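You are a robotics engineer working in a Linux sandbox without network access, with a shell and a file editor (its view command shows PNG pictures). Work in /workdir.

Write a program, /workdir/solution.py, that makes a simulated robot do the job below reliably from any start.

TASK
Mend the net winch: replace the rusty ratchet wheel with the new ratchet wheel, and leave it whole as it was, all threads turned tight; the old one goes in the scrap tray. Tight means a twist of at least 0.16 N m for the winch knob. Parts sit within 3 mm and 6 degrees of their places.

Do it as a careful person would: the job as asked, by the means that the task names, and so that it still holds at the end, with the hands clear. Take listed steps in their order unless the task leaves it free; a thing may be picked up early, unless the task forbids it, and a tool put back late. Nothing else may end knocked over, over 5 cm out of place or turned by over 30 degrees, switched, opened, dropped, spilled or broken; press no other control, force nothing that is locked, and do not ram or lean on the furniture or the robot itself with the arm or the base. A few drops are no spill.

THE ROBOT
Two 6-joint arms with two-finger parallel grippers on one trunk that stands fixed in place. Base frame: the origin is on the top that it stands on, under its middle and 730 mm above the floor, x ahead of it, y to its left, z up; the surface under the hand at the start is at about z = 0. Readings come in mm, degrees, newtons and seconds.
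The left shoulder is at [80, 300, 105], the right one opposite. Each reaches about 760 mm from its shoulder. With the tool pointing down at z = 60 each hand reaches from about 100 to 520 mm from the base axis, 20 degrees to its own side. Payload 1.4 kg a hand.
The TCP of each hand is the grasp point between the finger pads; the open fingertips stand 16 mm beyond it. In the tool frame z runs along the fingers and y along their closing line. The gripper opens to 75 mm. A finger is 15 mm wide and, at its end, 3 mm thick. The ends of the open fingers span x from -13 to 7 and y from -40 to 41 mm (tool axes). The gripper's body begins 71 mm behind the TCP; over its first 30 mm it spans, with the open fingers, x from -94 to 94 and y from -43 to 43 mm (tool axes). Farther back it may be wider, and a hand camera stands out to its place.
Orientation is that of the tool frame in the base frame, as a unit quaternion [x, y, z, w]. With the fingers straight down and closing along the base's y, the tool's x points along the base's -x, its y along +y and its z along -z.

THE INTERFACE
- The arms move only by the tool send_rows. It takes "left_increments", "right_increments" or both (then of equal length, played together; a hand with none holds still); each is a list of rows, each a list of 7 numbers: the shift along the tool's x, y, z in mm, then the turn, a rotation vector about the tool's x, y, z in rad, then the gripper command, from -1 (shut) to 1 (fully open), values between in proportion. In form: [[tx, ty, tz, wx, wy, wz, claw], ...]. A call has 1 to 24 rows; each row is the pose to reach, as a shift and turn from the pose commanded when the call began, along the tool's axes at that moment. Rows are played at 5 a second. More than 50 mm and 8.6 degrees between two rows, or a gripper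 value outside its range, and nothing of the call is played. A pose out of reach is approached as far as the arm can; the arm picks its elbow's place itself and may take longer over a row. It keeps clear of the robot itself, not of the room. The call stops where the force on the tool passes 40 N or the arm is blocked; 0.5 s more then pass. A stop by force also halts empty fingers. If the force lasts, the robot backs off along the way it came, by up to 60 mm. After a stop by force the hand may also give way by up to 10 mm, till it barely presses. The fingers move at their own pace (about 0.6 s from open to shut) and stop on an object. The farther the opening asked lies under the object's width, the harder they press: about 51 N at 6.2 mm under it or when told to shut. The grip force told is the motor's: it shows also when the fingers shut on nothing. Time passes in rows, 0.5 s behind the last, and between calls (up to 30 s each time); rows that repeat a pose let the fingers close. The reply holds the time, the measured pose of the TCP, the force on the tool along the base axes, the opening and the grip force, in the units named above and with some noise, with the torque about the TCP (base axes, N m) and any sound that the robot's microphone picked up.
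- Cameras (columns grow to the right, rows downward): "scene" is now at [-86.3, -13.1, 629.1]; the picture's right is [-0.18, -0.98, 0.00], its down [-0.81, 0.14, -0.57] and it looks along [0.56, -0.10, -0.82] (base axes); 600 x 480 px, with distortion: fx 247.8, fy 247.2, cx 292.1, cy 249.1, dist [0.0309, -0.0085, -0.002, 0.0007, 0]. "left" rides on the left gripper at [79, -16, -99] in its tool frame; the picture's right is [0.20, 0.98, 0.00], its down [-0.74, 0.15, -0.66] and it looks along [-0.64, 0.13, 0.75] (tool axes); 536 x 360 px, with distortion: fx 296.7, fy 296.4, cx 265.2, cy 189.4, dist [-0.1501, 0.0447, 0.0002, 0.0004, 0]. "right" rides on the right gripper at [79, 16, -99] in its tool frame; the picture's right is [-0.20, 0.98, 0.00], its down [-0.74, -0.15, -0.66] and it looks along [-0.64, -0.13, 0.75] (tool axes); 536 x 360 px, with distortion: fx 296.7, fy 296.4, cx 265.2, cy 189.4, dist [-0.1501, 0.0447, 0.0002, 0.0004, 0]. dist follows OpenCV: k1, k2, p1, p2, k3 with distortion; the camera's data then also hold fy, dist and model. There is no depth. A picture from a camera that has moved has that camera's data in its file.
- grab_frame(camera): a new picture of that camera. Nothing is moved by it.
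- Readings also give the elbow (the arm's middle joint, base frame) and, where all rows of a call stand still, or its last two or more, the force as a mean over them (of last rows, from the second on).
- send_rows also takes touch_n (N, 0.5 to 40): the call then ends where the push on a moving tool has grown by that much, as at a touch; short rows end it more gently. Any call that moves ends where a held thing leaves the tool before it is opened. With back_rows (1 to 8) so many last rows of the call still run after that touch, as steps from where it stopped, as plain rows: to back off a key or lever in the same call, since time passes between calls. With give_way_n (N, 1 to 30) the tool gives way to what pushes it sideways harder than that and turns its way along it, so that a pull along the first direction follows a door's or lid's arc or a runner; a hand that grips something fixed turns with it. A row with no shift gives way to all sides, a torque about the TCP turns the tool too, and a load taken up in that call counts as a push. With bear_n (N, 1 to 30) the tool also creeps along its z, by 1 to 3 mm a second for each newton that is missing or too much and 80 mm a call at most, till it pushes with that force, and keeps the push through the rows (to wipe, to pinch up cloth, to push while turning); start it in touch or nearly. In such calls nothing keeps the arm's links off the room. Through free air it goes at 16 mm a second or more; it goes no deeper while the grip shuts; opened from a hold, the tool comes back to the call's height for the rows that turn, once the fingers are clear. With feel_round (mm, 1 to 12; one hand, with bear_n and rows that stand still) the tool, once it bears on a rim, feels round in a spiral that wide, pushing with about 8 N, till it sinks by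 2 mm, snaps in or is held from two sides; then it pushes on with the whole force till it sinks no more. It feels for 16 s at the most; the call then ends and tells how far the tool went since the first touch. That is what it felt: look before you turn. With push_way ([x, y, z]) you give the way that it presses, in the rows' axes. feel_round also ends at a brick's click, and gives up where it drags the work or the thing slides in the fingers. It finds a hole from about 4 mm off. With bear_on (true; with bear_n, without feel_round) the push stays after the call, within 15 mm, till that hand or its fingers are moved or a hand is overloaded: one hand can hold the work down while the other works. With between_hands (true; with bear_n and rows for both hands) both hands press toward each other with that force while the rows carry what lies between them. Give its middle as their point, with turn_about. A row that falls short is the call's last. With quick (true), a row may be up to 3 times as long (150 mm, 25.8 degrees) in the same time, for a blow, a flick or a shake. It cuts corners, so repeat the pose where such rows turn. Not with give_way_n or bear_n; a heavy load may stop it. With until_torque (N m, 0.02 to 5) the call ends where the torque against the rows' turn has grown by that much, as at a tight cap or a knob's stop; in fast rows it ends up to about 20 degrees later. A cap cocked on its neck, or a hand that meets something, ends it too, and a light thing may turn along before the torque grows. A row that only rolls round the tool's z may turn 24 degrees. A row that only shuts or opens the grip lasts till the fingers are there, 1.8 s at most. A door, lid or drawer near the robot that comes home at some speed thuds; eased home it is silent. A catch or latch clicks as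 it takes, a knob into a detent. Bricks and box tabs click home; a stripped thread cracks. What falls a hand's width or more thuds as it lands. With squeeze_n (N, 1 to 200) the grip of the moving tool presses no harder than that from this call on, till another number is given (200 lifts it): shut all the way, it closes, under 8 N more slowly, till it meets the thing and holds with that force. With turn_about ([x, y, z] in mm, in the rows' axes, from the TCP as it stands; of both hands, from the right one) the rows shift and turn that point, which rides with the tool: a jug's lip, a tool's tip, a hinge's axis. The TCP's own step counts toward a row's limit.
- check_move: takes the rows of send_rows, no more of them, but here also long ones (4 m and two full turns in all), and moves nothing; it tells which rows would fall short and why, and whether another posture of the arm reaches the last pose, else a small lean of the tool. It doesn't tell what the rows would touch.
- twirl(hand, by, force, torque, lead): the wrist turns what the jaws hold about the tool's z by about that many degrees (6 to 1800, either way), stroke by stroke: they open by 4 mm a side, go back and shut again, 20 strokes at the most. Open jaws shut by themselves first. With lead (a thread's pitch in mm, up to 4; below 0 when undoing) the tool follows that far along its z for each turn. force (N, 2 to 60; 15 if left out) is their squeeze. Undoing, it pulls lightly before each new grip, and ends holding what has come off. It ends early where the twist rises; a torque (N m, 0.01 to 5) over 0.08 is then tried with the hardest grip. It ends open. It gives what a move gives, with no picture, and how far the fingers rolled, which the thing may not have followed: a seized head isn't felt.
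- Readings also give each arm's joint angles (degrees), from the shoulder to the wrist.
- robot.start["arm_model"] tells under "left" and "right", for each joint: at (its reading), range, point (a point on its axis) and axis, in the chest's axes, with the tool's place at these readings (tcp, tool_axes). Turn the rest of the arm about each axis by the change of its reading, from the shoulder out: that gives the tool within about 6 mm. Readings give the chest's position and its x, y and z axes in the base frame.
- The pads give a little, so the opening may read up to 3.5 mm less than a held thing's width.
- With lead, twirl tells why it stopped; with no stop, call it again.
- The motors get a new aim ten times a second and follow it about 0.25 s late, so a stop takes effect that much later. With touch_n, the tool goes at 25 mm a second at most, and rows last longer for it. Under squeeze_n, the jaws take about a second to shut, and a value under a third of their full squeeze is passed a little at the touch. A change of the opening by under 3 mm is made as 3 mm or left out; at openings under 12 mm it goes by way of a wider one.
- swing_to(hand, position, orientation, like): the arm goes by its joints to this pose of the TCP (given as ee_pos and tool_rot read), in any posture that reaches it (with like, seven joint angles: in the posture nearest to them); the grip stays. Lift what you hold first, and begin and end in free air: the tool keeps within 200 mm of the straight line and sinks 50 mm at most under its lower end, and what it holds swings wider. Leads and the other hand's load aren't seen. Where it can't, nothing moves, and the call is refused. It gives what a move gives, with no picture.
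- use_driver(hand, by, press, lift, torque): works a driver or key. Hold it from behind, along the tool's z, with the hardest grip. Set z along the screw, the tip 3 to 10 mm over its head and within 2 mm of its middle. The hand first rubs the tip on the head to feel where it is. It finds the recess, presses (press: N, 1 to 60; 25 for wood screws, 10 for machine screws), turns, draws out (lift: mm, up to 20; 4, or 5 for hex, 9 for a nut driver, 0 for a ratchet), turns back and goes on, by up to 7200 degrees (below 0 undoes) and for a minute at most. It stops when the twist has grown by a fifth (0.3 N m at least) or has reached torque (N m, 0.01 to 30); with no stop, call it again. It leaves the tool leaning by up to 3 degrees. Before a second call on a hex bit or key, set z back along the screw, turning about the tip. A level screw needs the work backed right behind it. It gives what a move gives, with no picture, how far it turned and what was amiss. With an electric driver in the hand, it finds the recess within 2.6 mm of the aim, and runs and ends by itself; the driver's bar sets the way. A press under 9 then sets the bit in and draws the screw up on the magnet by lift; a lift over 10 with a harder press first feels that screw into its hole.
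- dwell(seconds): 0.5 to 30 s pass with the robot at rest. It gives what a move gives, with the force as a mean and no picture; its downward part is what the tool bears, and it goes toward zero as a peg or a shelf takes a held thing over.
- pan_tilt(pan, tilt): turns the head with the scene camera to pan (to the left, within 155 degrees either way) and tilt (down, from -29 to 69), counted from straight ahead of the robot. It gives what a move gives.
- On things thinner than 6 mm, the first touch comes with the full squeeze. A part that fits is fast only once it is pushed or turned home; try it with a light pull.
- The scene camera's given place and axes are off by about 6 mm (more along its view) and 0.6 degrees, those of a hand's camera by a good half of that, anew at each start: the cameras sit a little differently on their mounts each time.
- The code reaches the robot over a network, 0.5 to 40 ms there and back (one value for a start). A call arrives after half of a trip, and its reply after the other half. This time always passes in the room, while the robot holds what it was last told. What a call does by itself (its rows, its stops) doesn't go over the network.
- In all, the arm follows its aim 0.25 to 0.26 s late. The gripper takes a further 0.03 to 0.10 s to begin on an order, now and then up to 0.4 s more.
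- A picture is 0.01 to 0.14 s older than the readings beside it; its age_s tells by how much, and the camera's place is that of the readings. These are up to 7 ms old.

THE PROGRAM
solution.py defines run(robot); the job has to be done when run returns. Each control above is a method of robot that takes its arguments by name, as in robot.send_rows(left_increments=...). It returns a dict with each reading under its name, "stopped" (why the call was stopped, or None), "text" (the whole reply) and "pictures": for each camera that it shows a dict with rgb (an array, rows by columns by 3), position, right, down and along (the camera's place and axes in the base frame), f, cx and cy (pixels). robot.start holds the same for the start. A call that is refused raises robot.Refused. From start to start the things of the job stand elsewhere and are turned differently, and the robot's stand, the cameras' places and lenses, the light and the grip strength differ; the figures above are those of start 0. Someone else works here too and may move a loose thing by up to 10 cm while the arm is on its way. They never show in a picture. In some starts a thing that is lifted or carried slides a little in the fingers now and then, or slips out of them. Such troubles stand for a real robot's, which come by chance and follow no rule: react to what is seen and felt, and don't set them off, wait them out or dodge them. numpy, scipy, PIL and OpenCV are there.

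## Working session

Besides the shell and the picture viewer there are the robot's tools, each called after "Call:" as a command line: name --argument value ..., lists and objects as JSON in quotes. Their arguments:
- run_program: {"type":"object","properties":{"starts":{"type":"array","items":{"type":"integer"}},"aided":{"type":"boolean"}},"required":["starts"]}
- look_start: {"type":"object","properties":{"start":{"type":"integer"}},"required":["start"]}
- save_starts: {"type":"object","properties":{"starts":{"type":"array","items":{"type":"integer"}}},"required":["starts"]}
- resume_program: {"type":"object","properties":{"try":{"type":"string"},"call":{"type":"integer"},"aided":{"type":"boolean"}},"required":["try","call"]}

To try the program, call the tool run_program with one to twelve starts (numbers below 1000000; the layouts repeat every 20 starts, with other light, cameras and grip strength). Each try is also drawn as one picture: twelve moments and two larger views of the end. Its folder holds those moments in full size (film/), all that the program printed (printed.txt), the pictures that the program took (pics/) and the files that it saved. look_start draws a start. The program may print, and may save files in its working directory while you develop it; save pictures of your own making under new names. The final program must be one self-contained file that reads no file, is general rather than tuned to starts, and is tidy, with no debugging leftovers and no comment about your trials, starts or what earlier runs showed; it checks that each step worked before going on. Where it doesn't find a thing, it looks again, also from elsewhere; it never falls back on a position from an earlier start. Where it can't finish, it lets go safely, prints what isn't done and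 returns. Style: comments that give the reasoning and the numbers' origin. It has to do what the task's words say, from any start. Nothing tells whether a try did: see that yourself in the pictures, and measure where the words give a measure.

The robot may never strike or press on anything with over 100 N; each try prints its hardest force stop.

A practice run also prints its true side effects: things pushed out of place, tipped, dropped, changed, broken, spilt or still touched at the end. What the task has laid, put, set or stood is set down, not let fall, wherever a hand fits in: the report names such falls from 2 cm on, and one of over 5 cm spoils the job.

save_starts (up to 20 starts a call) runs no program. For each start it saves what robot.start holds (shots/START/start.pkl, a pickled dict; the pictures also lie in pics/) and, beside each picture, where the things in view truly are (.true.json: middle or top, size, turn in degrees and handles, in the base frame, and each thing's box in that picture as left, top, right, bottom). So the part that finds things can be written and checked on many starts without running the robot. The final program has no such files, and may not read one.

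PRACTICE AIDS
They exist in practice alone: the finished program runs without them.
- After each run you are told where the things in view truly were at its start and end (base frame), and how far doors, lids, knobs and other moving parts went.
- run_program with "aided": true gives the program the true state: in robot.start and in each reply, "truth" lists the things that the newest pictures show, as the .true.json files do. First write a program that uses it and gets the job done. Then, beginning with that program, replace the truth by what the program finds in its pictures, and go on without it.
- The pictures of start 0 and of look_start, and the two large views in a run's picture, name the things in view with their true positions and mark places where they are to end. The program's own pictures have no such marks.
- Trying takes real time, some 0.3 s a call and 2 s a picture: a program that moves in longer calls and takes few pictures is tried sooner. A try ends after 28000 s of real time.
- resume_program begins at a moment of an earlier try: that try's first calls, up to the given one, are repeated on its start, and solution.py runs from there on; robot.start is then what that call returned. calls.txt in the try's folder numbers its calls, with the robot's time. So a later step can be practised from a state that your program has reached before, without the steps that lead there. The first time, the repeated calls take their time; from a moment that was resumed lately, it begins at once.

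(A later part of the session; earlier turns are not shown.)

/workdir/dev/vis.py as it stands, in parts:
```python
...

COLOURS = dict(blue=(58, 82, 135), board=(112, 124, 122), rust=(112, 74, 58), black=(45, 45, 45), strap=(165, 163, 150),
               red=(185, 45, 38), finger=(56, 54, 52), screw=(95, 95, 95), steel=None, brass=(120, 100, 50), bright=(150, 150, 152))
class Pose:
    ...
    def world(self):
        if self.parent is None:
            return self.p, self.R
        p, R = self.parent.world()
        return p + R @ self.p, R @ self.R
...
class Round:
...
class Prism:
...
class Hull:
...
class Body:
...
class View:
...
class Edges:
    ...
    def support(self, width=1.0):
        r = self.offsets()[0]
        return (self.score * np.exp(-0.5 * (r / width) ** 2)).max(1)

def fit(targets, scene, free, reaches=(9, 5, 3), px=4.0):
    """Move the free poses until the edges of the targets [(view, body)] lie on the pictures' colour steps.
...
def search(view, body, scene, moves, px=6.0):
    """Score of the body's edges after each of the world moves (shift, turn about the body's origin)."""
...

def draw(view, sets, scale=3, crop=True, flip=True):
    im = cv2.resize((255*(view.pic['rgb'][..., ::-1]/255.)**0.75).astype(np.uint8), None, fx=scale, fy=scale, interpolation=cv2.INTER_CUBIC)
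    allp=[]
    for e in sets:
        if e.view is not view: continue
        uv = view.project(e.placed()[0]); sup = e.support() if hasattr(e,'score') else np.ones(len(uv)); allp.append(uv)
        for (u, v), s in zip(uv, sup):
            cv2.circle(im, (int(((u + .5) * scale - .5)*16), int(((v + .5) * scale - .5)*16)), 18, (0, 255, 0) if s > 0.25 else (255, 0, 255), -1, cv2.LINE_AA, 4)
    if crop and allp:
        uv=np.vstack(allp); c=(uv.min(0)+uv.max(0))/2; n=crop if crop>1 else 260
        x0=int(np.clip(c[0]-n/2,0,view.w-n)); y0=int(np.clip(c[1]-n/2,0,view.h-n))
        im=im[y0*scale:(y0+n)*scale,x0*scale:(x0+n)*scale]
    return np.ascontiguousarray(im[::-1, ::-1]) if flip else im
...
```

```bash
mkdir -p /workdir/src; cd /workdir; cat > src/1_head.py <<'EOF'
"""Mend the net winch: swap the rusty ratchet wheel for the new one."""
import cv2
import numpy as np
from scipy.spatial import ConvexHull
from scipy.spatial.transform import Rotation

UP = np.array([0.0, 0.0, 1.0])


class Trouble(Exception):
    """A step did not work; the text says which."""


def unit(v):
    return v / np.maximum(np.linalg.norm(v, axis=-1, keepdims=True), 1e-9)


def rotvec(w):
    return Rotation.from_rotvec(w).as_matrix()


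def logrot(R):
    return Rotation.from_matrix(R).as_rotvec()


def rz(degrees):
    return rotvec(np.radians(degrees) * UP)


def heading(v):
    return np.degrees(np.arctan2(v[1], v[0]))


def wrap(degrees, period=360.0):
    return (degrees + period / 2) % period - period / 2


def lean_of(R):
    """Degrees by which a part's axis is off the vertical."""
    return np.degrees(np.arccos(np.clip(R[2, 2], -1, 1)))


def grid(*axes):
    return np.array(np.meshgrid(*axes)).reshape(len(axes), -1).T


EOF
python3 - <<'EOF'
s=open('/workdir/dev/vis.py').read()
a=s.index('COLOURS ='); b=s.index('def draw(')
open('/workdir/src/2_vision.py','w').write(s[a:b])
open('/workdir/dev/drawing.py','w').write(s[b:])
EOF
cat > src/3_shapes.py <<'EOF'
BOARD_Z = 11.0
SHAFT_TOP = 131.0
TIP = np.array([0.5, 0.0, 16.0])


def rect(x0, x1, y0, y1):
    return [(x0, y0), (x1, y0), (x1, y1), (x0, y1)]


def plate_shape():
    return [Prism(rect(-60, 100, -50, 50), 21, 26.4, 'blue', fillet=1.5, rims=(0, 1)),
            *[Prism(rect(-58, 98, y - 6, y + 6), BOARD_Z, 21, 'blue', weight=0) for y in (-42, 42)],
            *[Round(4.7, 26.4, 27.3, 'screw', (x, y), rims=(0, 1)) for x in (-50, 90) for y in (-40, 40)],
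            Prism([(52.5, -35.4), (65.5, -36.4), (66.7, 1.4), (59.5, 12.8)], 40.5, 40.8, 'bright', weight=0.5, rims=(0, 1)),
            Round(5.0, 26.4, SHAFT_TOP, 'steel')]


def wheel_shape(colour):
    teeth = [r * rz(22.5 * k + 1.0)[:2, 0] for k in range(16) for r in (34.5, 40.0)]
    return [Prism(teeth, 0, 6, colour), Prism(rect(-12, 12, -12, 12), 6, 21, colour)]


def drum_shape():
    return [Round(27.5, 0, 6, 'black'), Round(26.85, 6, 49.7, 'strap', rims=(1, 0)), Round(27.5, 49.7, 54.4, 'black')]


def crank_shape():
    end = [(83.5, 0) + 9 * rz(a)[:2, 0] for a in range(-90, 91, 30)]
    return [Round(22.9, 0, 20, 'steel'), Prism([(20, -9), *end, (20, 9)], 0, 4.6, 'steel'),
            Round(5.5, 4.6, 29.4, 'red', (83.5, 0), 10.6, rims=(1, 0)), Round(10.6, 29.4, 41.4, 'red', (83.5, 0), 9.05, rims=(0, 1))]


def knob_shape():
    return [Round(17.45, 0, 13, 'black'), Round(6.8, 13, 13.2, 'brass', rims=(0, 1))]


FINGERS = (((16.0, 7.0, -5.0, -0.6, 2.9), (-8.6, 7.1, -25.9, 0.9, 7.0), (-52.3, 7.4, -62.9, 3.5, 25.4), (-61, 7.4, -70.3, 4.0, 25.8)),
           ((16.8, 5.9, -6.5, 0.1, 3.4), (-5.7, 5.6, -24.6, 0.4, 7.0), (-46.9, 4.9, -57.9, 1.0, 24.0), (-61, 4.7, -69.2, 1.2, 24.7)))


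def hand_shape(opening, mirror):
    solids = [Prism(rect(-50, 12, -95, 95), -85, -61, 'finger', weight=0)]
    for sections, way in zip(FINGERS, (mirror, -mirror)):
        rings = [[(x, way * (opening / 2 + y), z) for x in (near, far) for y in (inner, outer)] for z, near, far, inner, outer in sections]
        solids += [Hull(rings[0] + rings[1], 'finger'), Hull(rings[1] + rings[2] + rings[3], 'finger')]
    return solids


EOF
cat > src/4_arm.py <<'EOF'
JOINTS = [0, 1, 3, 4, 5, 6]
FRICTION = np.array([0.35, 0.65, 0.7, 0.75, 0.5, 0.55])
STIFFNESS = np.array([80.0, 80, 80, 10, 10, 10]) * 1000


def pointing(yaw, tilt):
    """Tool axes with the fingers tilted outward along a heading and closing level."""
    return rz(yaw) @ rotvec([0, np.radians(180 - tilt), 0])


class Kinematics:
    def __init__(self, start, side):
        model, chest, axes = start['arm_model'][side], np.array(start['chest position']), np.array(start['chest axes'])
        self.at, self.limits = np.array(model['at'])[JOINTS], np.array(model['range'])[JOINTS]
        self.points, self.axes = chest + np.array(model['point'])[JOINTS] @ axes, unit(np.array(model['axis'])[JOINTS] @ axes)
        self.tcp = chest + np.array(model['tcp']) @ axes
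        self.R = Rotation.from_matrix((np.array(model['tool_axes']) @ axes).T).as_matrix()

    def forward(self, q):
        """Tool position, tool axes and the Jacobian (per radian)."""
        R, t, points, axes = np.eye(3), np.zeros(3), [], []
        for point, axis, turn in zip(self.points, self.axes, rotvec(self.axes * np.radians(q - self.at)[:, None])):
            points.append(R @ point + t)
            axes.append(R @ axis)
            t, R = t + R @ (point - turn @ point), R @ turn
        p = R @ self.tcp + t
        return p, R @ self.R, np.vstack([np.cross(axes, p - np.array(points)).T, np.transpose(axes)])

    def inverse(self, p, R, q):
        scale = np.array([1, 1, 1, 200, 200, 200])
        for _ in range(30):
            p1, R1, J = self.forward(q)
            error, J = scale * np.r_[p - p1, logrot(R @ R1.T)], scale[:, None] * J
            if np.linalg.norm(error) < 0.02:
                return q
            step = np.linalg.solve(J.T @ J + 4 * np.eye(6), J.T @ error)
            q = q + np.degrees(step * min(1, 0.4 / np.abs(step).max()))
        return None

    def margin(self, q):
        return -np.inf if q is None else min((q - self.limits[:, 0]).min(), (self.limits[:, 1] - q).min())


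class Hand:
    def __init__(self, robot, side):
        self.robot, self.side, self.mirror = robot, side, 1 if side == 'right' else -1
        self.kin = Kinematics(robot.start, side)
        self.offset = np.zeros(6)
        self.sag, self.drag, self.way = np.zeros(6), FRICTION.copy(), np.zeros(6)
        self.claw, self.load = 1.0, None
        self.tool = Pose()
        self.read(robot.start)
        self.aim = self.q.copy()
        pic = robot.start['pictures'][side]
        axes = Rotation.from_matrix(np.c_[pic['right'], pic['down'], pic['along']]).as_matrix()
        self.camera = Pose((pic['position'] - self.tool.p) @ self.tool.R, self.tool.R.T @ axes, self.tool)

    def read(self, reply):
        self.reply = reply
        p, R = np.array(reply[self.side + '_ee_pos']), Rotation.from_quat(reply[self.side + '_tool_rot']).as_matrix()
        q = np.array(reply[self.side + '_joint angles'])[JOINTS]
        exact = self.kin.inverse(p, R, q)
        self.q = q if exact is None else exact
        self.opening, self.squeeze = reply[self.side + '_opening'], reply[self.side + '_grip_force']
        self.tool.p, self.tool.R, self.J = self.kin.forward(self.q + self.offset)
        self.body = Body(hand_shape(self.opening, self.mirror), self.tool)

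    def adopt(self):
        """Take over the tool pose that a picture has shown."""
        q = self.kin.inverse(self.tool.p, self.tool.R, self.q + self.offset)
        if q is not None:
            self.offset = q - self.q

    def bearing(self, p):
        return heading(p - self.kin.points[0])

    def tip(self):
        return self.tool.p + self.tool.R @ TIP

    def solve(self, tip, R, near=None, margin=1.5):
        """Joint readings that truly put the fingertips there, or None."""
        q = self.kin.inverse(tip - R @ TIP, R, (self.q if near is None else near) + self.offset)
        return None if q is None or self.kin.margin(q - self.offset) < margin else q - self.offset

    def line(self, *stops, pace=25.0):
        """Joint path on straight lines through the stops (fingertip place, tool axes)."""
        path, (p0, R0) = [self.q], (self.tip(), self.tool.R)
        for p1, R1 in stops:
            w = logrot(R0.T @ R1)
            n = int(max(np.linalg.norm(p1 - p0) / pace, np.degrees(np.linalg.norm(w)) / min(6.0, pace / 2))) + 1
            for k in np.arange(1, n + 1) / n:
                path.append(self.solve(p0 + k * (p1 - p0), R0 @ rotvec(k * w), path[-1], margin=0))
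                if path[-1] is None:
                    raise Trouble(f'the {self.side} hand cannot reach {np.round(p1)}')
            p0, R0 = p1, R1
        return path[1:]

    def send(self, aims, claws=None, **options):
        """Play joint aims as rows; False if the robot stopped them."""
        claws = [self.claw] * len(aims) if claws is None else claws
        for first in range(0, len(aims), 24):
            p0, R0, _ = self.kin.forward(self.aim)
            rows = []
            for aim, claw in zip(aims[first:first + 24], claws[first:]):
                self.aim, self.claw = np.clip(aim, self.kin.limits[:, 0] + 0.3, self.kin.limits[:, 1] - 0.3), claw
                p, R, _ = self.kin.forward(self.aim)
                rows.append(np.r_[(p - p0) @ R0, logrot(R0.T @ R), claw].tolist())
            reply = self.robot.send_rows(**{self.side + '_increments': rows}, **options)
            self.read(reply)
            if reply['stopped'] or any('out of reach' in key for key in reply):
                self.aim, self.way = self.q.copy(), np.zeros(6)
                return False
        return True

    def lead(self, path, force=(0, 0, 0)):
        """Aims that run ahead of the path by each joint's friction, and press with the given force."""
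        aims, turned = [], self.q.copy()
        for q in path:
            moved = np.abs(q - turned) > 0.1
            self.way, turned = np.where(moved, np.sign(q - turned), self.way), np.where(moved, q, turned)
            aims.append(q + self.sag + self.way * self.drag + np.degrees(self.J[:3].T @ force / STIFFNESS))
        return aims

    def follow(self, path, free=True, force=(0, 0, 0), **options):
        before = self.q
        aims = self.lead(path, force)
        done = self.send(aims + aims[-1:], **options)
        if done and free:
            miss = np.clip(path[-1] - self.q, -1.5, 1.5) * (np.abs(self.q - before) > 0.4)
            self.sag += 0.35 * miss
            self.drag = np.clip(self.drag + 0.15 * self.way * miss, 0.5 * FRICTION, 2 * FRICTION)
        return done

    def move(self, *stops, pace=25.0, **options):
        return self.follow(self.line(*stops, pace=pace), **options)

    def settle(self, tip, R, within=1.0, tries=6):
        """Creep until the fingertips are within so many mm sideways."""
        for attempt in range(tries):
            p, R1, J = self.kin.forward(self.q + self.offset)
            error = np.r_[tip - self.tip(), logrot(R @ R1.T)]
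            if np.linalg.norm(error[:2]) < within and abs(error[2]) < 2 * within and np.degrees(np.linalg.norm(error[3:])) < 1.2 * within:
                return True
            J[:3] += np.cross(J[3:].T, R1 @ TIP).T
            scale = np.array([1, 1, 0.5, 45, 45, 45]) / within
            J, error = np.radians(J) * scale[:, None], error * scale
            # Of all choices of joints to move, take the one that ends best, each joint's jerk counted.
            best = None
            for choice in range(1, 64):
                use = np.array([choice >> k & 1 for k in range(6)], bool)
                step = np.zeros(6)
                step[use] = np.linalg.lstsq(J[:, use], error, rcond=None)[0]
                cost = np.sum((error - J @ step) ** 2) + np.sum((0.15 * J[:, use]) ** 2)
                if best is None or cost < best[0]:
                    best = cost, step
            step = best[1]
            way = np.sign(step)
            fresh = self.q + step + self.sag + way * self.drag
            further = np.where(way == self.way, self.aim + 0.7 * step, fresh)
            aim = np.where(way == 0, self.aim, way * np.maximum(way * fresh, way * further))
            self.way = np.where(way == 0, self.way, way)
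            n = int(np.abs(aim - self.aim).max() / 2) + 1
            self.send(list(np.linspace(self.aim, aim, n + 1)[1:]) + [aim])
        return False

    def set_opening(self, mm, **options):
        self.send([self.aim] * 2, [float(np.clip(mm / 37.5 - 1, -1, 1))] * 2, **options)

    def picture(self):
        return View(self.robot.grab_frame(camera=self.side)['pictures'][self.side], self.camera)


EOF
cat > dev/hooks.py <<'EOF'

# ---------------- development hooks ----------------
import pickle, time, os, sys, traceback, copy
np.set_printoptions(suppress=True, linewidth=220, precision=2)
exec(open('/workdir/dev/drawing.py').read())
class Spy:
    def __init__(s, robot):
        s._r, s.start, s.Refused, s.log, s.n, s.truth = robot, robot.start, robot.Refused, [], 0, robot.start.get('truth')
        s.clock=0
    def __getattr__(s, name):
        if name.startswith('__'): raise AttributeError(name)
        def call(**kw):
            r = getattr(s._r, name)(**kw); s.n += 1
            s.clock=r.get('clock',s.clock)
            if r.get('truth'): s.truth = r['truth']
            s.log.append((s.n, name, kw, {k: v for k, v in r.items() if k not in ('text', 'pictures')}))
            if r.get('stopped'): print('   [%d] STOP' % s.n, r['stopped'])
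            for k, v in r.items():
                if name != 'check_move' and k not in BASEKEYS and 'mean force' not in k and 'allow a turn' not in k: print('   [%d] NOTE' % s.n, k, ':', v)
            return r
        return call
BASEKEYS = set('stopped text taken truth pictures clock'.split()) | {s + k for s in ('left_', 'right_') for k in ('ee_pos', 'tool_rot', 'force', 'wrist_torque', 'opening', 'grip_force', 'joint angles', 'elbow')} | {'chest position', 'chest axes', 'head pan, tilt'}
def tr(name):
    for t in SPY.truth or []:
        if t['name'] == name: return t
def trs(*names):
    return ' '.join('%s:%s/%s/%s' % (n.split()[-1 if n[0] in 'ws' else 0], t['centre'], t['yaw'], t['tilt']) for n in names for t in [tr(n)] if t)
def show(h, tag='', tip=None, R=None):
    e = '' if tip is None else ' err %s rot %s' % (h.tip() - tip, np.degrees(logrot(h.tool.R @ R.T)))
    print('[%d %.0fs] %s %s tip %s%s aim-q %s F %s T %s open %.1f/%.0f' % (SPY.n, SPY.clock, tag, h.side, h.tip(), e, h.aim - h.q, h.reply[h.side + '_force'], h.reply[h.side + '_wrist_torque'], h.opening, h.squeeze))
def snap(tag, view, sets, **kw):
    cv2.imwrite('dbg_%04d_%s.jpg' % (SPY.n, tag), draw(view, sets, 2, crop=False, flip=view.w < 590, **kw))
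def checkpoint(job, tag):
    with open('ck_%s.pkl' % tag, 'wb') as f:
        p = pickle.Pickler(f); p.persistent_id = lambda o: 'robot' if isinstance(o, Spy) else ('cls:' + o.__name__ if isinstance(o, type) and o.__name__ in globals() and globals()[o.__name__] is o and o.__module__ == Hand.__module__ else None)
        p.dump((SPY.n, job))
    print('CHECKPOINT', tag, 'call', SPY.n)
def restore(path):
    with open(path, 'rb') as f:
        u = pickle.Unpickler(f); u.persistent_load = lambda i: SPY if i == 'robot' else globals()[i[4:]]
        SPY.n, job = u.load()
    return job
def run(robot):
    global SPY
    SPY = Spy(robot); t0 = time.time()
    try:
        main(SPY)
    except Exception:
        traceback.print_exc(file=sys.stdout)
    finally:
        pickle.dump(SPY.log, open('log.pkl', 'wb')); print('real time %.0f s, cpu %.0f s, calls %d' % (time.time() - t0, time.process_time(), SPY.n))
EOF
cat > dev/x1.py <<'EOF'
class Job: pass
def setup(robot):
    J=Job(); J.hands={s:Hand(robot,s) for s in ('left','right')}
    t=tr('winch knob'); pl=tr('winch plate'); b=tr('winch repair board')
    W=Pose([*t['centre'][:2],0],rz(pl['yaw'])); J.W=W
    J.plate=Body(plate_shape(),W); J.board=Body([Prism(rect(-330,330,-150,150),0,11,'board',weight=0)],Pose([*b['centre'][:2],0],rz(b['yaw'])))
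    J.parts={n:Body(s,Pose(W.p+z*UP,W.R)) for n,s,z in (('rusty',wheel_shape('rust'),35),('drum',drum_shape(),41),('crank',crank_shape(),95.3),('knob',knob_shape(),116))}
    for h in J.hands.values():
        v=View(robot.start['pictures'][h.side],h.camera); ax=np.arange(-12,12.1,1.); mv=grid(ax,ax,1.4*ax)
        sc=search(v,h.body,[h.body],mv@h.camera.world()[1].T,px=10); p0=h.camera.p.copy(); h.camera.p=h.camera.p-h.camera.R@mv[sc.argmax()]
        sets,_=fit([(v,h.body)],[h.body],{h.camera:(5,0.2)},reaches=(6,4,3)); print(h.side,'cam',h.camera.p-p0,sets[0].support().mean())
    return J
def look(J,h,names,wide=False,tag='look',extra={}):
    v=h.picture(); scene=[J.plate,J.board,*J.parts.values(),h.body]; tg=[J.plate]+[J.parts[n] for n in names]
    p0,R0=h.tool.p.copy(),h.tool.R.copy()
    if wide:
        c,Rc=h.camera.world(); ax=np.arange(-50,51,1.5); mv=grid(ax,ax)@Rc[:,:2].T
        s=sum(search(v,b,scene,mv) for b in tg); to=J.W.p+70*UP-c
        Q=rotvec(np.cross(unit(to+mv[s.argmax()]),unit(to))); h.tool.p,h.tool.R=c+Q@(h.tool.p-c),Q@h.tool.R
    sets,C=fit([(v,b) for b in tg],scene,{h.tool:(20,5) if wide else (3,0.7),**extra},reaches=(14,9,5,3) if wide else (8,5,3))
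    h.adopt(); snap(tag,v,sets)
    print('[%d] %s %s dp %s dR %s support %s'%(SPY.n,tag,h.side,h.tool.p-p0,np.degrees(logrot(h.tool.R@R0.T)),np.array([e.support().mean() for e in sets])))
def main(robot):
    J=setup(robot); h=J.hands['right']; W=J.W; y=h.bearing(W.p)
    ALL=['rusty','drum','crank','knob']
    h.move((h.tip()+[-60,0,70],pointing(0,20)),(W.p-90*rz(y)[:,0]+175*UP,pointing(y,15))); show(h)
    look(J,h,ALL,wide=True)
    tilt=18
    tip,R=W.p+150*UP,pointing(y-40,tilt+4)
    h.move((tip,R)); show(h,'over',tip,R); look(J,h,ALL)
    h.set_opening(52)
    z=119.5
    tip,R=W.p+z*UP,pointing(y-40,tilt)
    h.move((tip,R),pace=8); show(h,'down',tip,R); look(J,h,ALL)
    for i in range(4):
        ok=h.settle(tip,R,tries=1); show(h,'settle %s'%ok,tip,R)
        if ok: break
    checkpoint(J,'knob')
    for k in range(6):
        h.set_opening(0,squeeze_n=30); show(h,'grip',tip,R)
        for a,b in (((-40,-37),(-37,-34),(-34,-30),(-30,0),(0,40)) if k==0 else ((-40,40),)):
            stops=[(tip,pointing(y+t,tilt)) for t in np.linspace(a,b,int((b-a)/5.9)+2)[1:]]
            h.move(*stops,free=False); show(h,'turn',*stops[-1])
        h.set_opening(48); look(J,h,ALL,extra={J.parts['knob'].pose:((.1,.1,3),.1),J.parts['crank'].pose:(.1,(.1,.1,10))})
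        print(trs('winch knob','winch crank'),J.parts['knob'].pose.p)
        tip=W.p+(z+J.parts['knob'].pose.p[2]-116)*UP
        h.move(*[(tip,pointing(y+t,tilt)) for t in np.linspace(40,-40,15)[1:]]); show(h,'back',tip,R)
    checkpoint(J,'knob2')
EOF
cat > dev/build.sh <<'EOF'
#!/bin/bash
cd /workdir; cat src/[1-9]_*.py dev/hooks.py "$@" > solution.py; python3 -m py_compile solution.py
EOF
chmod +x dev/build.sh; dev/build.sh dev/x1.py
```

```text
(no output)
```

Call:
run_program --starts '[0]' --aided true

```text
start 0: the program ran to its end; ended at 72 s after 41 calls; force stops 0; side effects: none; picture: runs/006_start0/film.png
truly, at the start (base frame, mm): winch plate middle [287.0, -66.0, 71.0], turned -100.0 degrees; new ratchet wheel middle [230.0, -341.0, 21.0], turned -134.0 degrees; strap drum middle [290.0, -46.0, 77.0], turned -100.0 degrees; winch crank middle [284.0, -81.0, 117.0], turned -100.0 degrees; winch knob middle [290.0, -46.0, 122.0], turned -100.0 degrees; rusty ratchet wheel middle [290.0, -46.0, 45.0], turned -100.0 degrees; winch scrap top [283.0, 124.0, 15.0], turned -89.0 degrees; blue lead middle [383.0, 370.0, 3.0]; yellow lead middle [383.0, 430.0, 3.0]; blue plug middle [213.0, 354.0, 7.0], turned 90.0 degrees; winch repair board middle [337.0, -120.0, 5.0], turned -89.0 degrees; blue plug middle [213.0, 386.0, 7.0], turned 90.0 degrees; red lead middle [383.0, 490.0, 3.0]; scrap tray middle [283.0, 124.0, 25.0], turned -89.0 degrees; winch leaflet middle [623.0, -134.0, 133.0], turned -89.0 degrees; red plug middle [213.0, 506.0, 7.0], turned 90.0 degrees
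truly, at the end (base frame, mm): winch plate middle [287.0, -66.0, 71.0], turned -100.0 degrees; new ratchet wheel middle [230.0, -341.0, 21.0], turned -134.0 degrees; strap drum middle [290.0, -47.0, 77.0], turned -97.0 degrees; winch crank middle [285.0, -82.0, 117.0], turned -98.0 degrees; winch knob middle [290.0, -46.0, 124.0], turned 17.0 degrees; rusty ratchet wheel middle [290.0, -47.0, 45.0], turned -97.0 degrees; winch scrap top [283.0, 124.0, 15.0], turned -89.0 degrees; blue lead middle [383.0, 370.0, 3.0]; winch repair board middle [337.0, -120.0, 5.0], turned -89.0 degrees; yellow lead middle [383.0, 430.0, 3.0]; scrap tray middle [283.0, 124.0, 25.0], turned -89.0 degrees; blue plug middle [213.0, 354.0, 7.0], turned 90.0 degrees; blue plug middle [213.0, 386.0, 7.0], turned 90.0 degrees; red lead middle [383.0, 490.0, 3.0]; red plug middle [213.0, 506.0, 7.0], turned 90.0 degrees; winch leaflet middle [623.0, -134.0, 133.0], turned -89.0 degrees
.09 0.   0.15] aim-q [ 0.5   1.01 -1.13  0.95  0.77  1.06] F [-1.9, -4.2, -3.2] T [0.1, -0.04, 0.08] open 48.3/0
[27 44s] grip right tip [289.15 -43.01 121.64] err [-0.85  2.99  0.58] rot [ 0.28  0.17 -0.15] aim-q [ 0.18  0.58 -0.56  0.71  0.87  0.38] F [-2.0, -3.4, 0.1] T [-0.02, -0.04, 0.02] open 34.7/30
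[28 48s] turn right tip [289.81 -50.05 121.53] err [-0.19 -4.05  0.47] rot [-0.91 -0.08 -1.07] aim-q [-0.24  1.04 -1.06  0.33 -1.28 -1.05] F [-4.2, -3.8, -0.4] T [-0.13, -0.01, -0.13] open 34.7/30
[30] look right dp [ 0.34 -0.11 -0.15] dR [ 0.03 -0.13 -0.14] support [0.46 0.8  0.7  0.5  0.49]
knob:[290.0, -46.0, 123.0]/-142.0/0 crank:[285.0, -82.0, 117.0]/-98.0/0 [290.29 -46.01 117.78]
[31 53s] back right tip [289.27 -45.96 121.36] err [-0.73  0.04  0.08] rot [-0.04 -0.17 -0.03] aim-q [ 0.29  1.07 -1.26  0.99  0.52  0.79] F [-3.0, -4.7, -3.9] T [0.06, 0.01, 0.07] open 47.7/0
[32 54s] grip right tip [289.31 -43.34 121.58] err [-0.69  2.66  0.3 ] rot [ 0.33  0.12 -0.29] aim-q [ 0.25  0.68 -0.75  0.88  0.9   0.38] F [-3.1, -3.8, -1.0] T [-0.01, -0.02, 0.0] open 35.2/26
[33 58s] turn right tip [290.01 -50.98 121.38] err [ 0.01 -4.98  0.11] rot [-1.3  -0.21 -0.9 ] aim-q [-0.34  0.95 -1.01  0.18 -1.65 -0.89] F [-4.6, -3.7, -0.2] T [-0.07, -0.1, -0.05] open 35.2/26
[35] look right dp [-0.1   0.07 -0.34] dR [-0.04  0.14  0.05] support [0.46 0.78 0.73 0.5  0.51]
knob:[290.0, -46.0, 124.0]/-63.0/0 crank:[285.0, -82.0, 117.0]/-98.0/0 [290.3  -46.   118.04]
[36 63s] back right tip [289.46 -47.2  121.19] err [-0.54 -1.2  -0.34] rot [-0.22  0.07 -0.11] aim-q [ 0.39  0.96 -1.2   0.8   0.5   0.8 ] F [-3.5, -4.5, -4.0] T [0.08, 0.02, 0.04] open 48.2/0
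[37 64s] grip right tip [289.04 -43.41 121.3 ] err [-0.96  2.59 -0.23] rot [ 0.41  0.3  -0.34] aim-q [ 0.23  0.67 -0.84  0.95  0.98  0.27] F [-0.7, -1.2, 0.4] T [-0.01, -0.02, 0.01] open 34.2/30
[38 68s] turn right tip [290.24 -51.22 121.06] err [ 0.24 -5.22 -0.48] rot [-1.41 -0.33 -0.82] aim-q [-0.37  0.96 -1.14  0.21 -1.82 -0.83] F [-4.8, -1.7, -0.3] T [-0.16, -0.2, -0.04] open 34.2/30
[40] look right dp [-0.08  0.08  0.49] dR [ 0.01 -0.05 -0.02] support [0.46 0.79 0.7  0.5  0.49]
knob:[290.0, -46.0, 124.0]/17.0/0 crank:[285.0, -82.0, 117.0]/-98.0/0 [290.35 -46.   118.35]
[41 72s] back right tip [290.27 -46.49 123.17] err [ 0.27 -0.49  1.32] rot [-0.03  0.14  0.02] aim-q [ 0.53  0.82 -0.66  0.46  0.68  0.98] F [-2.3, -4.7, -2.7] T [0.07, -0.01, 0.08] open 48.2/0
CHECKPOINT knob2 call 41
real time 198 s, cpu 3 s, calls 41
```

```bash
cd /workdir; head -42 runs/006_start0/printed.txt; ls runs/006_start0; cat > dev/m.py <<'EOF'
import sys,cv2,numpy as np
# m.py cols scale files...
cols,scale=int(sys.argv[1]),float(sys.argv[2]); ims=[]
for f in sys.argv[3:]:
    im=cv2.imread(f)
    if f.endswith(('left.png','right.png')): im=im[::-1,::-1].copy()
    im=cv2.resize(im,(int(536*scale),int(360*scale)),interpolation=cv2.INTER_AREA if im.shape[1]>536*scale else cv2.INTER_CUBIC)
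    cv2.putText(im,f.split('/')[-1],(5,15),cv2.FONT_HERSHEY_SIMPLEX,0.5,(0,255,255),1); ims.append(im)
while len(ims)%cols: ims.append(np.zeros_like(ims[0]))
cv2.imwrite('/workdir/pics/m.png',np.vstack([np.hstack(ims[i:i+cols]) for i in range(0,len(ims),cols)]))
EOF
python3 dev/m.py 2 1.3 $(ls runs/006_start0/dbg*.jpg | sed -n '2,4p;9p')
```

```text
left cam [ 3.32  0.44 -0.56] 0.5033079337780918
right cam [-1.55  2.52  7.36] 0.5296715978464026
[1 4s]  right tip [ 228.85 -113.42  173.69] aim-q [ 0.43  0.61 -0.94  0.69 -0.26 -0.1 ] F [-1.6, -3.4, -3.6] T [0.04, -0.07, 0.01] open 75.0/0
[2] look right dp [-8.38 16.49  7.17] dR [ 4.56 -3.84 -0.77] support [0.73 0.73 0.79 0.55 0.65]
[3 7s] over right tip [288.25 -47.09 149.61] err [-1.75 -1.09 -0.39] rot [0.04 0.35 0.27] aim-q [-0.26  0.91 -1.18  0.67  0.88  0.89] F [-4.2, -3.8, -3.9] T [0.07, 0.0, 0.04] open 75.0/0
[4] look right dp [-0.38 -4.19 -5.24] dR [-0.56  0.61  0.24] support [0.56 0.59 0.65 0.52 0.62]
[6 10s] down right tip [289.14 -46.08 119.29] err [-0.86 -0.08 -0.21] rot [ 0.2   0.03 -0.2 ] aim-q [-0.33  1.02  0.23 -0.6  -0.33 -0.54] F [-1.1, -0.3, 0.9] T [-0.08, 0.02, -0.07] open 52.0/0
[7] look right dp [ 1.48 -0.7  -0.5 ] dR [ 0.12 -0.12 -0.03] support [0.59 0.61 0.68 0.48 0.51]
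[7 10s] settle True right tip [290.65 -46.75 118.79] err [ 0.65 -0.75 -0.71] rot [ 0.31 -0.1  -0.24] aim-q [-0.33  1.02  0.23 -0.6  -0.33 -0.54] F [-1.1, -0.3, 0.9] T [-0.08, 0.02, -0.07] open 52.0/0
CHECKPOINT knob call 7
[8 11s] grip right tip [291.1  -45.46 118.92] err [ 1.1   0.54 -0.58] rot [ 0.55 -0.18 -0.2 ] aim-q [-0.36  0.98  0.29 -0.38 -0.24 -0.56] F [-2.1, 0.3, 4.2] T [0.06, -0.15, -0.08] open 34.2/28
[9 12s] turn right tip [289.53 -44.43 119.19] err [-0.47  1.57 -0.31] rot [ 0.54 -0.08 -1.91] aim-q [ 0.26  0.99 -1.27 -0.53 -0.6  -2.37] F [-3.5, -3.5, -3.2] T [-0.16, -0.11, -0.39] open 34.2/28
[10 13s] turn right tip [290.63 -45.4  119.18] err [ 0.63  0.6  -0.32] rot [ 0.44  0.08 -2.93] aim-q [-0.21 -0.7   0.52 -0.9  -0.76 -3.14] F [0.6, 1.9, 1.5] T [0.18, -0.05, -0.37] open 34.2/27
[11 14s] turn right tip [290.52 -45.34 119.1 ] err [ 0.52  0.66 -0.4 ] rot [ 0.47  0.2  -2.69] aim-q [-0.16 -0.69  0.49 -0.83 -0.61 -2.87] F [2.7, 4.8, 4.0] T [0.08, -0.14, -0.41] open 34.2/27
[12 16s] turn right tip [288.95 -44.99 118.92] err [-1.05  1.01 -0.58] rot [-0.    0.53 -0.56] aim-q [-0.37 -0.91  0.73 -1.01 -0.19 -0.97] F [3.1, 4.9, 3.9] T [-0.17, 0.14, -0.09] open 34.2/28
[13 18s] turn right tip [286.95 -45.21 119.26] err [-3.05  0.79 -0.24] rot [ 0.18  0.56 -0.77] aim-q [-0.51  1.08 -1.34  0.79 -0.09 -1.36] F [-4.9, -1.5, -2.9] T [-0.19, 0.09, -0.07] open 34.2/26
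[15] look right dp [ 3.51  0.91 -0.01] dR [ 0.2  -0.35 -1.42] support [0.49 0.61 0.7  0.49 0.52]
knob:[290.0, -46.0, 122.0]/-21.0/0 crank:[285.0, -82.0, 117.0]/-97.0/0 [290.12 -46.01 116.72]
[16 23s] back right tip [290.99 -46.36 121.19] err [ 0.99 -0.36  0.97] rot [-0.  -0.2  0.2] aim-q [ 0.49  0.96 -0.95  0.75  0.63  1.09] F [-2.6, -5.3, -2.2] T [0.05, 0.06, 0.05] open 48.3/0
[17 25s] grip right tip [290.87 -43.92 120.65] err [0.87 2.08 0.43] rot [ 0.52 -0.11 -0.06] aim-q [ 0.42  0.88 -1.    1.12  0.95  0.67] F [-2.9, -3.4, -1.3] T [0.1, -0.06, 0.04] open 35.0/30
[18 28s] turn right tip [290.05 -48.25 120.57] err [ 0.05 -2.25  0.35] rot [-0.4  -0.13 -1.04] aim-q [-0.26  1.13 -1.24  0.66 -0.99 -1.12] F [-5.2, -3.7, 1.0] T [-0.09, -0.01, -0.12] open 35.0/30
[20] look right dp [ 0.14 -0.06  0.33] dR [ 0.09  0.08 -1.  ] support [0.47 0.78 0.71 0.48 0.52]
knob:[290.0, -46.0, 123.0]/59.0/0 crank:[285.0, -82.0, 117.0]/-97.0/0 [290.18 -46.01 117.14]
[21 33s] back right tip [290.58 -45.4  120.55] err [ 0.58  0.6  -0.08] rot [ 0.23 -0.17 -0.12] aim-q [ 0.46  0.98 -1.22  1.06  0.67  0.82] F [-2.9, -3.8, -1.8] T [0.08, 0.02, 0.06] open 48.2/0
[22 34s] grip right tip [289.94 -43.56 120.87] err [-0.06  2.44  0.23] rot [ 0.36  0.1  -0.32] aim-q [ 0.33  0.66 -0.75  0.76  0.87  0.43] F [-1.2, -2.3, 0.0] T [0.05, 0.03, 0.05] open 34.6/30
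[23 38s] turn right tip [290.49 -50.05 120.69] err [ 0.49 -4.05  0.06] rot [-1.26 -0.22 -0.95] aim-q [-0.35  0.77 -0.81  0.16 -1.63 -0.99] F [-5.1, -3.7, 0.2] T [-0.11, -0.09, -0.06] open 34.4/29
[25] look right dp [-0.68  0.18  0.01] dR [-0.1   0.02 -0.41] support [0.46 0.79 0.71 0.47 0.47]
knob:[290.0, -46.0, 123.0]/137.0/0 crank:[285.0, -82.0, 117.0]/-98.0/0 [290.25 -46.01 117.57]
[26 43s] back right tip [289.93 -46.19 121.44] err [-0.07 -0.19  0.37] rot [0.09 0.   0.15] aim-q [ 0.5   1.01 -1.13  0.95  0.77  1.06] F [-1.9, -4.2, -3.2] T [0.1, -0.04, 0.08] open 48.3/0
[27 44s] grip right tip [289.15 -43.01 121.64] err [-0.85  2.99  0.58] rot [ 0.28  0.17 -0.15] aim-q [ 0.18  0.58 -0.56  0.71  0.87  0.38] F [-2.0, -3.4, 0.1] T [-0.02, -0.04, 0.02] open 34.7/30
[28 48s] turn right tip [289.81 -50.05 121.53] err [-0.19 -4.05  0.47] rot [-0.91 -0.08 -1.07] aim-q [-0.24  1.04 -1.06  0.33 -1.28 -1.05] F [-4.2, -3.8, -0.4] T [-0.13, -0.01, -0.13] open 34.7/30
[30] look right dp [ 0.34 -0.11 -0.15] dR [ 0.03 -0.13 -0.14] support [0.46 0.8  0.7  0.5  0.49]
knob:[290.0, -46.0, 123.0]/-142.0/0 crank:[285.0, -82.0, 117.0]/-98.0/0 [290.29 -46.01 117.78]
[31 53s] back right tip [289.27 -45.96 121.36] err [-0.73  0.04  0.08] rot [-0.04 -0.17 -0.03] aim-q [ 0.29  1.07 -1.26  0.99  0.52  0.79] F [-3.0, -4.7, -3.9] T [0.06, 0.01, 0.07] open 47.7/0
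[32 54s] grip right tip [289.31 -43.34 121.58] err [-0.69  2.66  0.3 ] rot [ 0.33  0.12 -0.29] aim-q [ 0.25  0.68 -0.75  0.88  0.9   0.38] F [-3.1, -3.8, -1.0] T [-0.01, -0.02, 0.0] open 35.2/26
[33 58s] turn right tip [290.01 -50.98 121.38] err [ 0.01 -4.98  0.11] rot [-1.3  -0.21 -0.9 ] aim-q [-0.34  0.95 -1.01  0.18 -1.65 -0.89] F [-4.6, -3.7, -0.2] T [-0.07, -0.1, -0.05] open 35.2/26
[35] look right dp [-0.1   0.07 -0.34] dR [-0.04  0.14  0.05] support [0.46 0.78 0.73 0.5  0.51]
knob:[290.0, -46.0, 124.0]/-63.0/0 crank:[285.0, -82.0, 117.0]/-98.0/0 [290.3  -46.   118.04]
[36 63s] back right tip [289.46 -47.2  121.19] err [-0.54 -1.2  -0.34] rot [-0.22  0.07 -0.11] aim-q [ 0.39  0.96 -1.2   0.8   0.5   0.8 ] F [-3.5, -4.5, -4.0] T [0.08, 0.02, 0.04] open 48.2/0
[37 64s] grip right tip [289.04 -43.41 121.3 ] err [-0.96  2.59 -0.23] rot [ 0.41  0.3  -0.34] aim-q [ 0.23  0.67 -0.84  0.95  0.98  0.27] F [-0.7, -1.2, 0.4] T [-0.01, -0.02, 0.01] open 34.2/30
[38 68s] turn right tip [290.24 -51.22 121.06] err [ 0.24 -5.22 -0.48] rot [-1.41 -0.33 -0.82] aim-q [-0.37  0.96 -1.14  0.21 -1.82 -0.83] F [-4.8, -1.7, -0.3] T [-0.16, -0.2, -0.04] open 34.2/30
[40] look right dp [-0.08  0.08  0.49] dR [ 0.01 -0.05 -0.02] support [0.46 0.79 0.7  0.5  0.49]
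calls.txt
ck_knob.pkl
ck_knob2.pkl
dbg_0002_look.jpg
dbg_0004_look.jpg
dbg_0007_look.jpg
dbg_0015_look.jpg
dbg_0020_look.jpg
dbg_0025_look.jpg
dbg_0030_look.jpg
dbg_0035_look.jpg
dbg_0040_look.jpg
film
film.png
log.pkl
pics
printed.txt
solution.py
```

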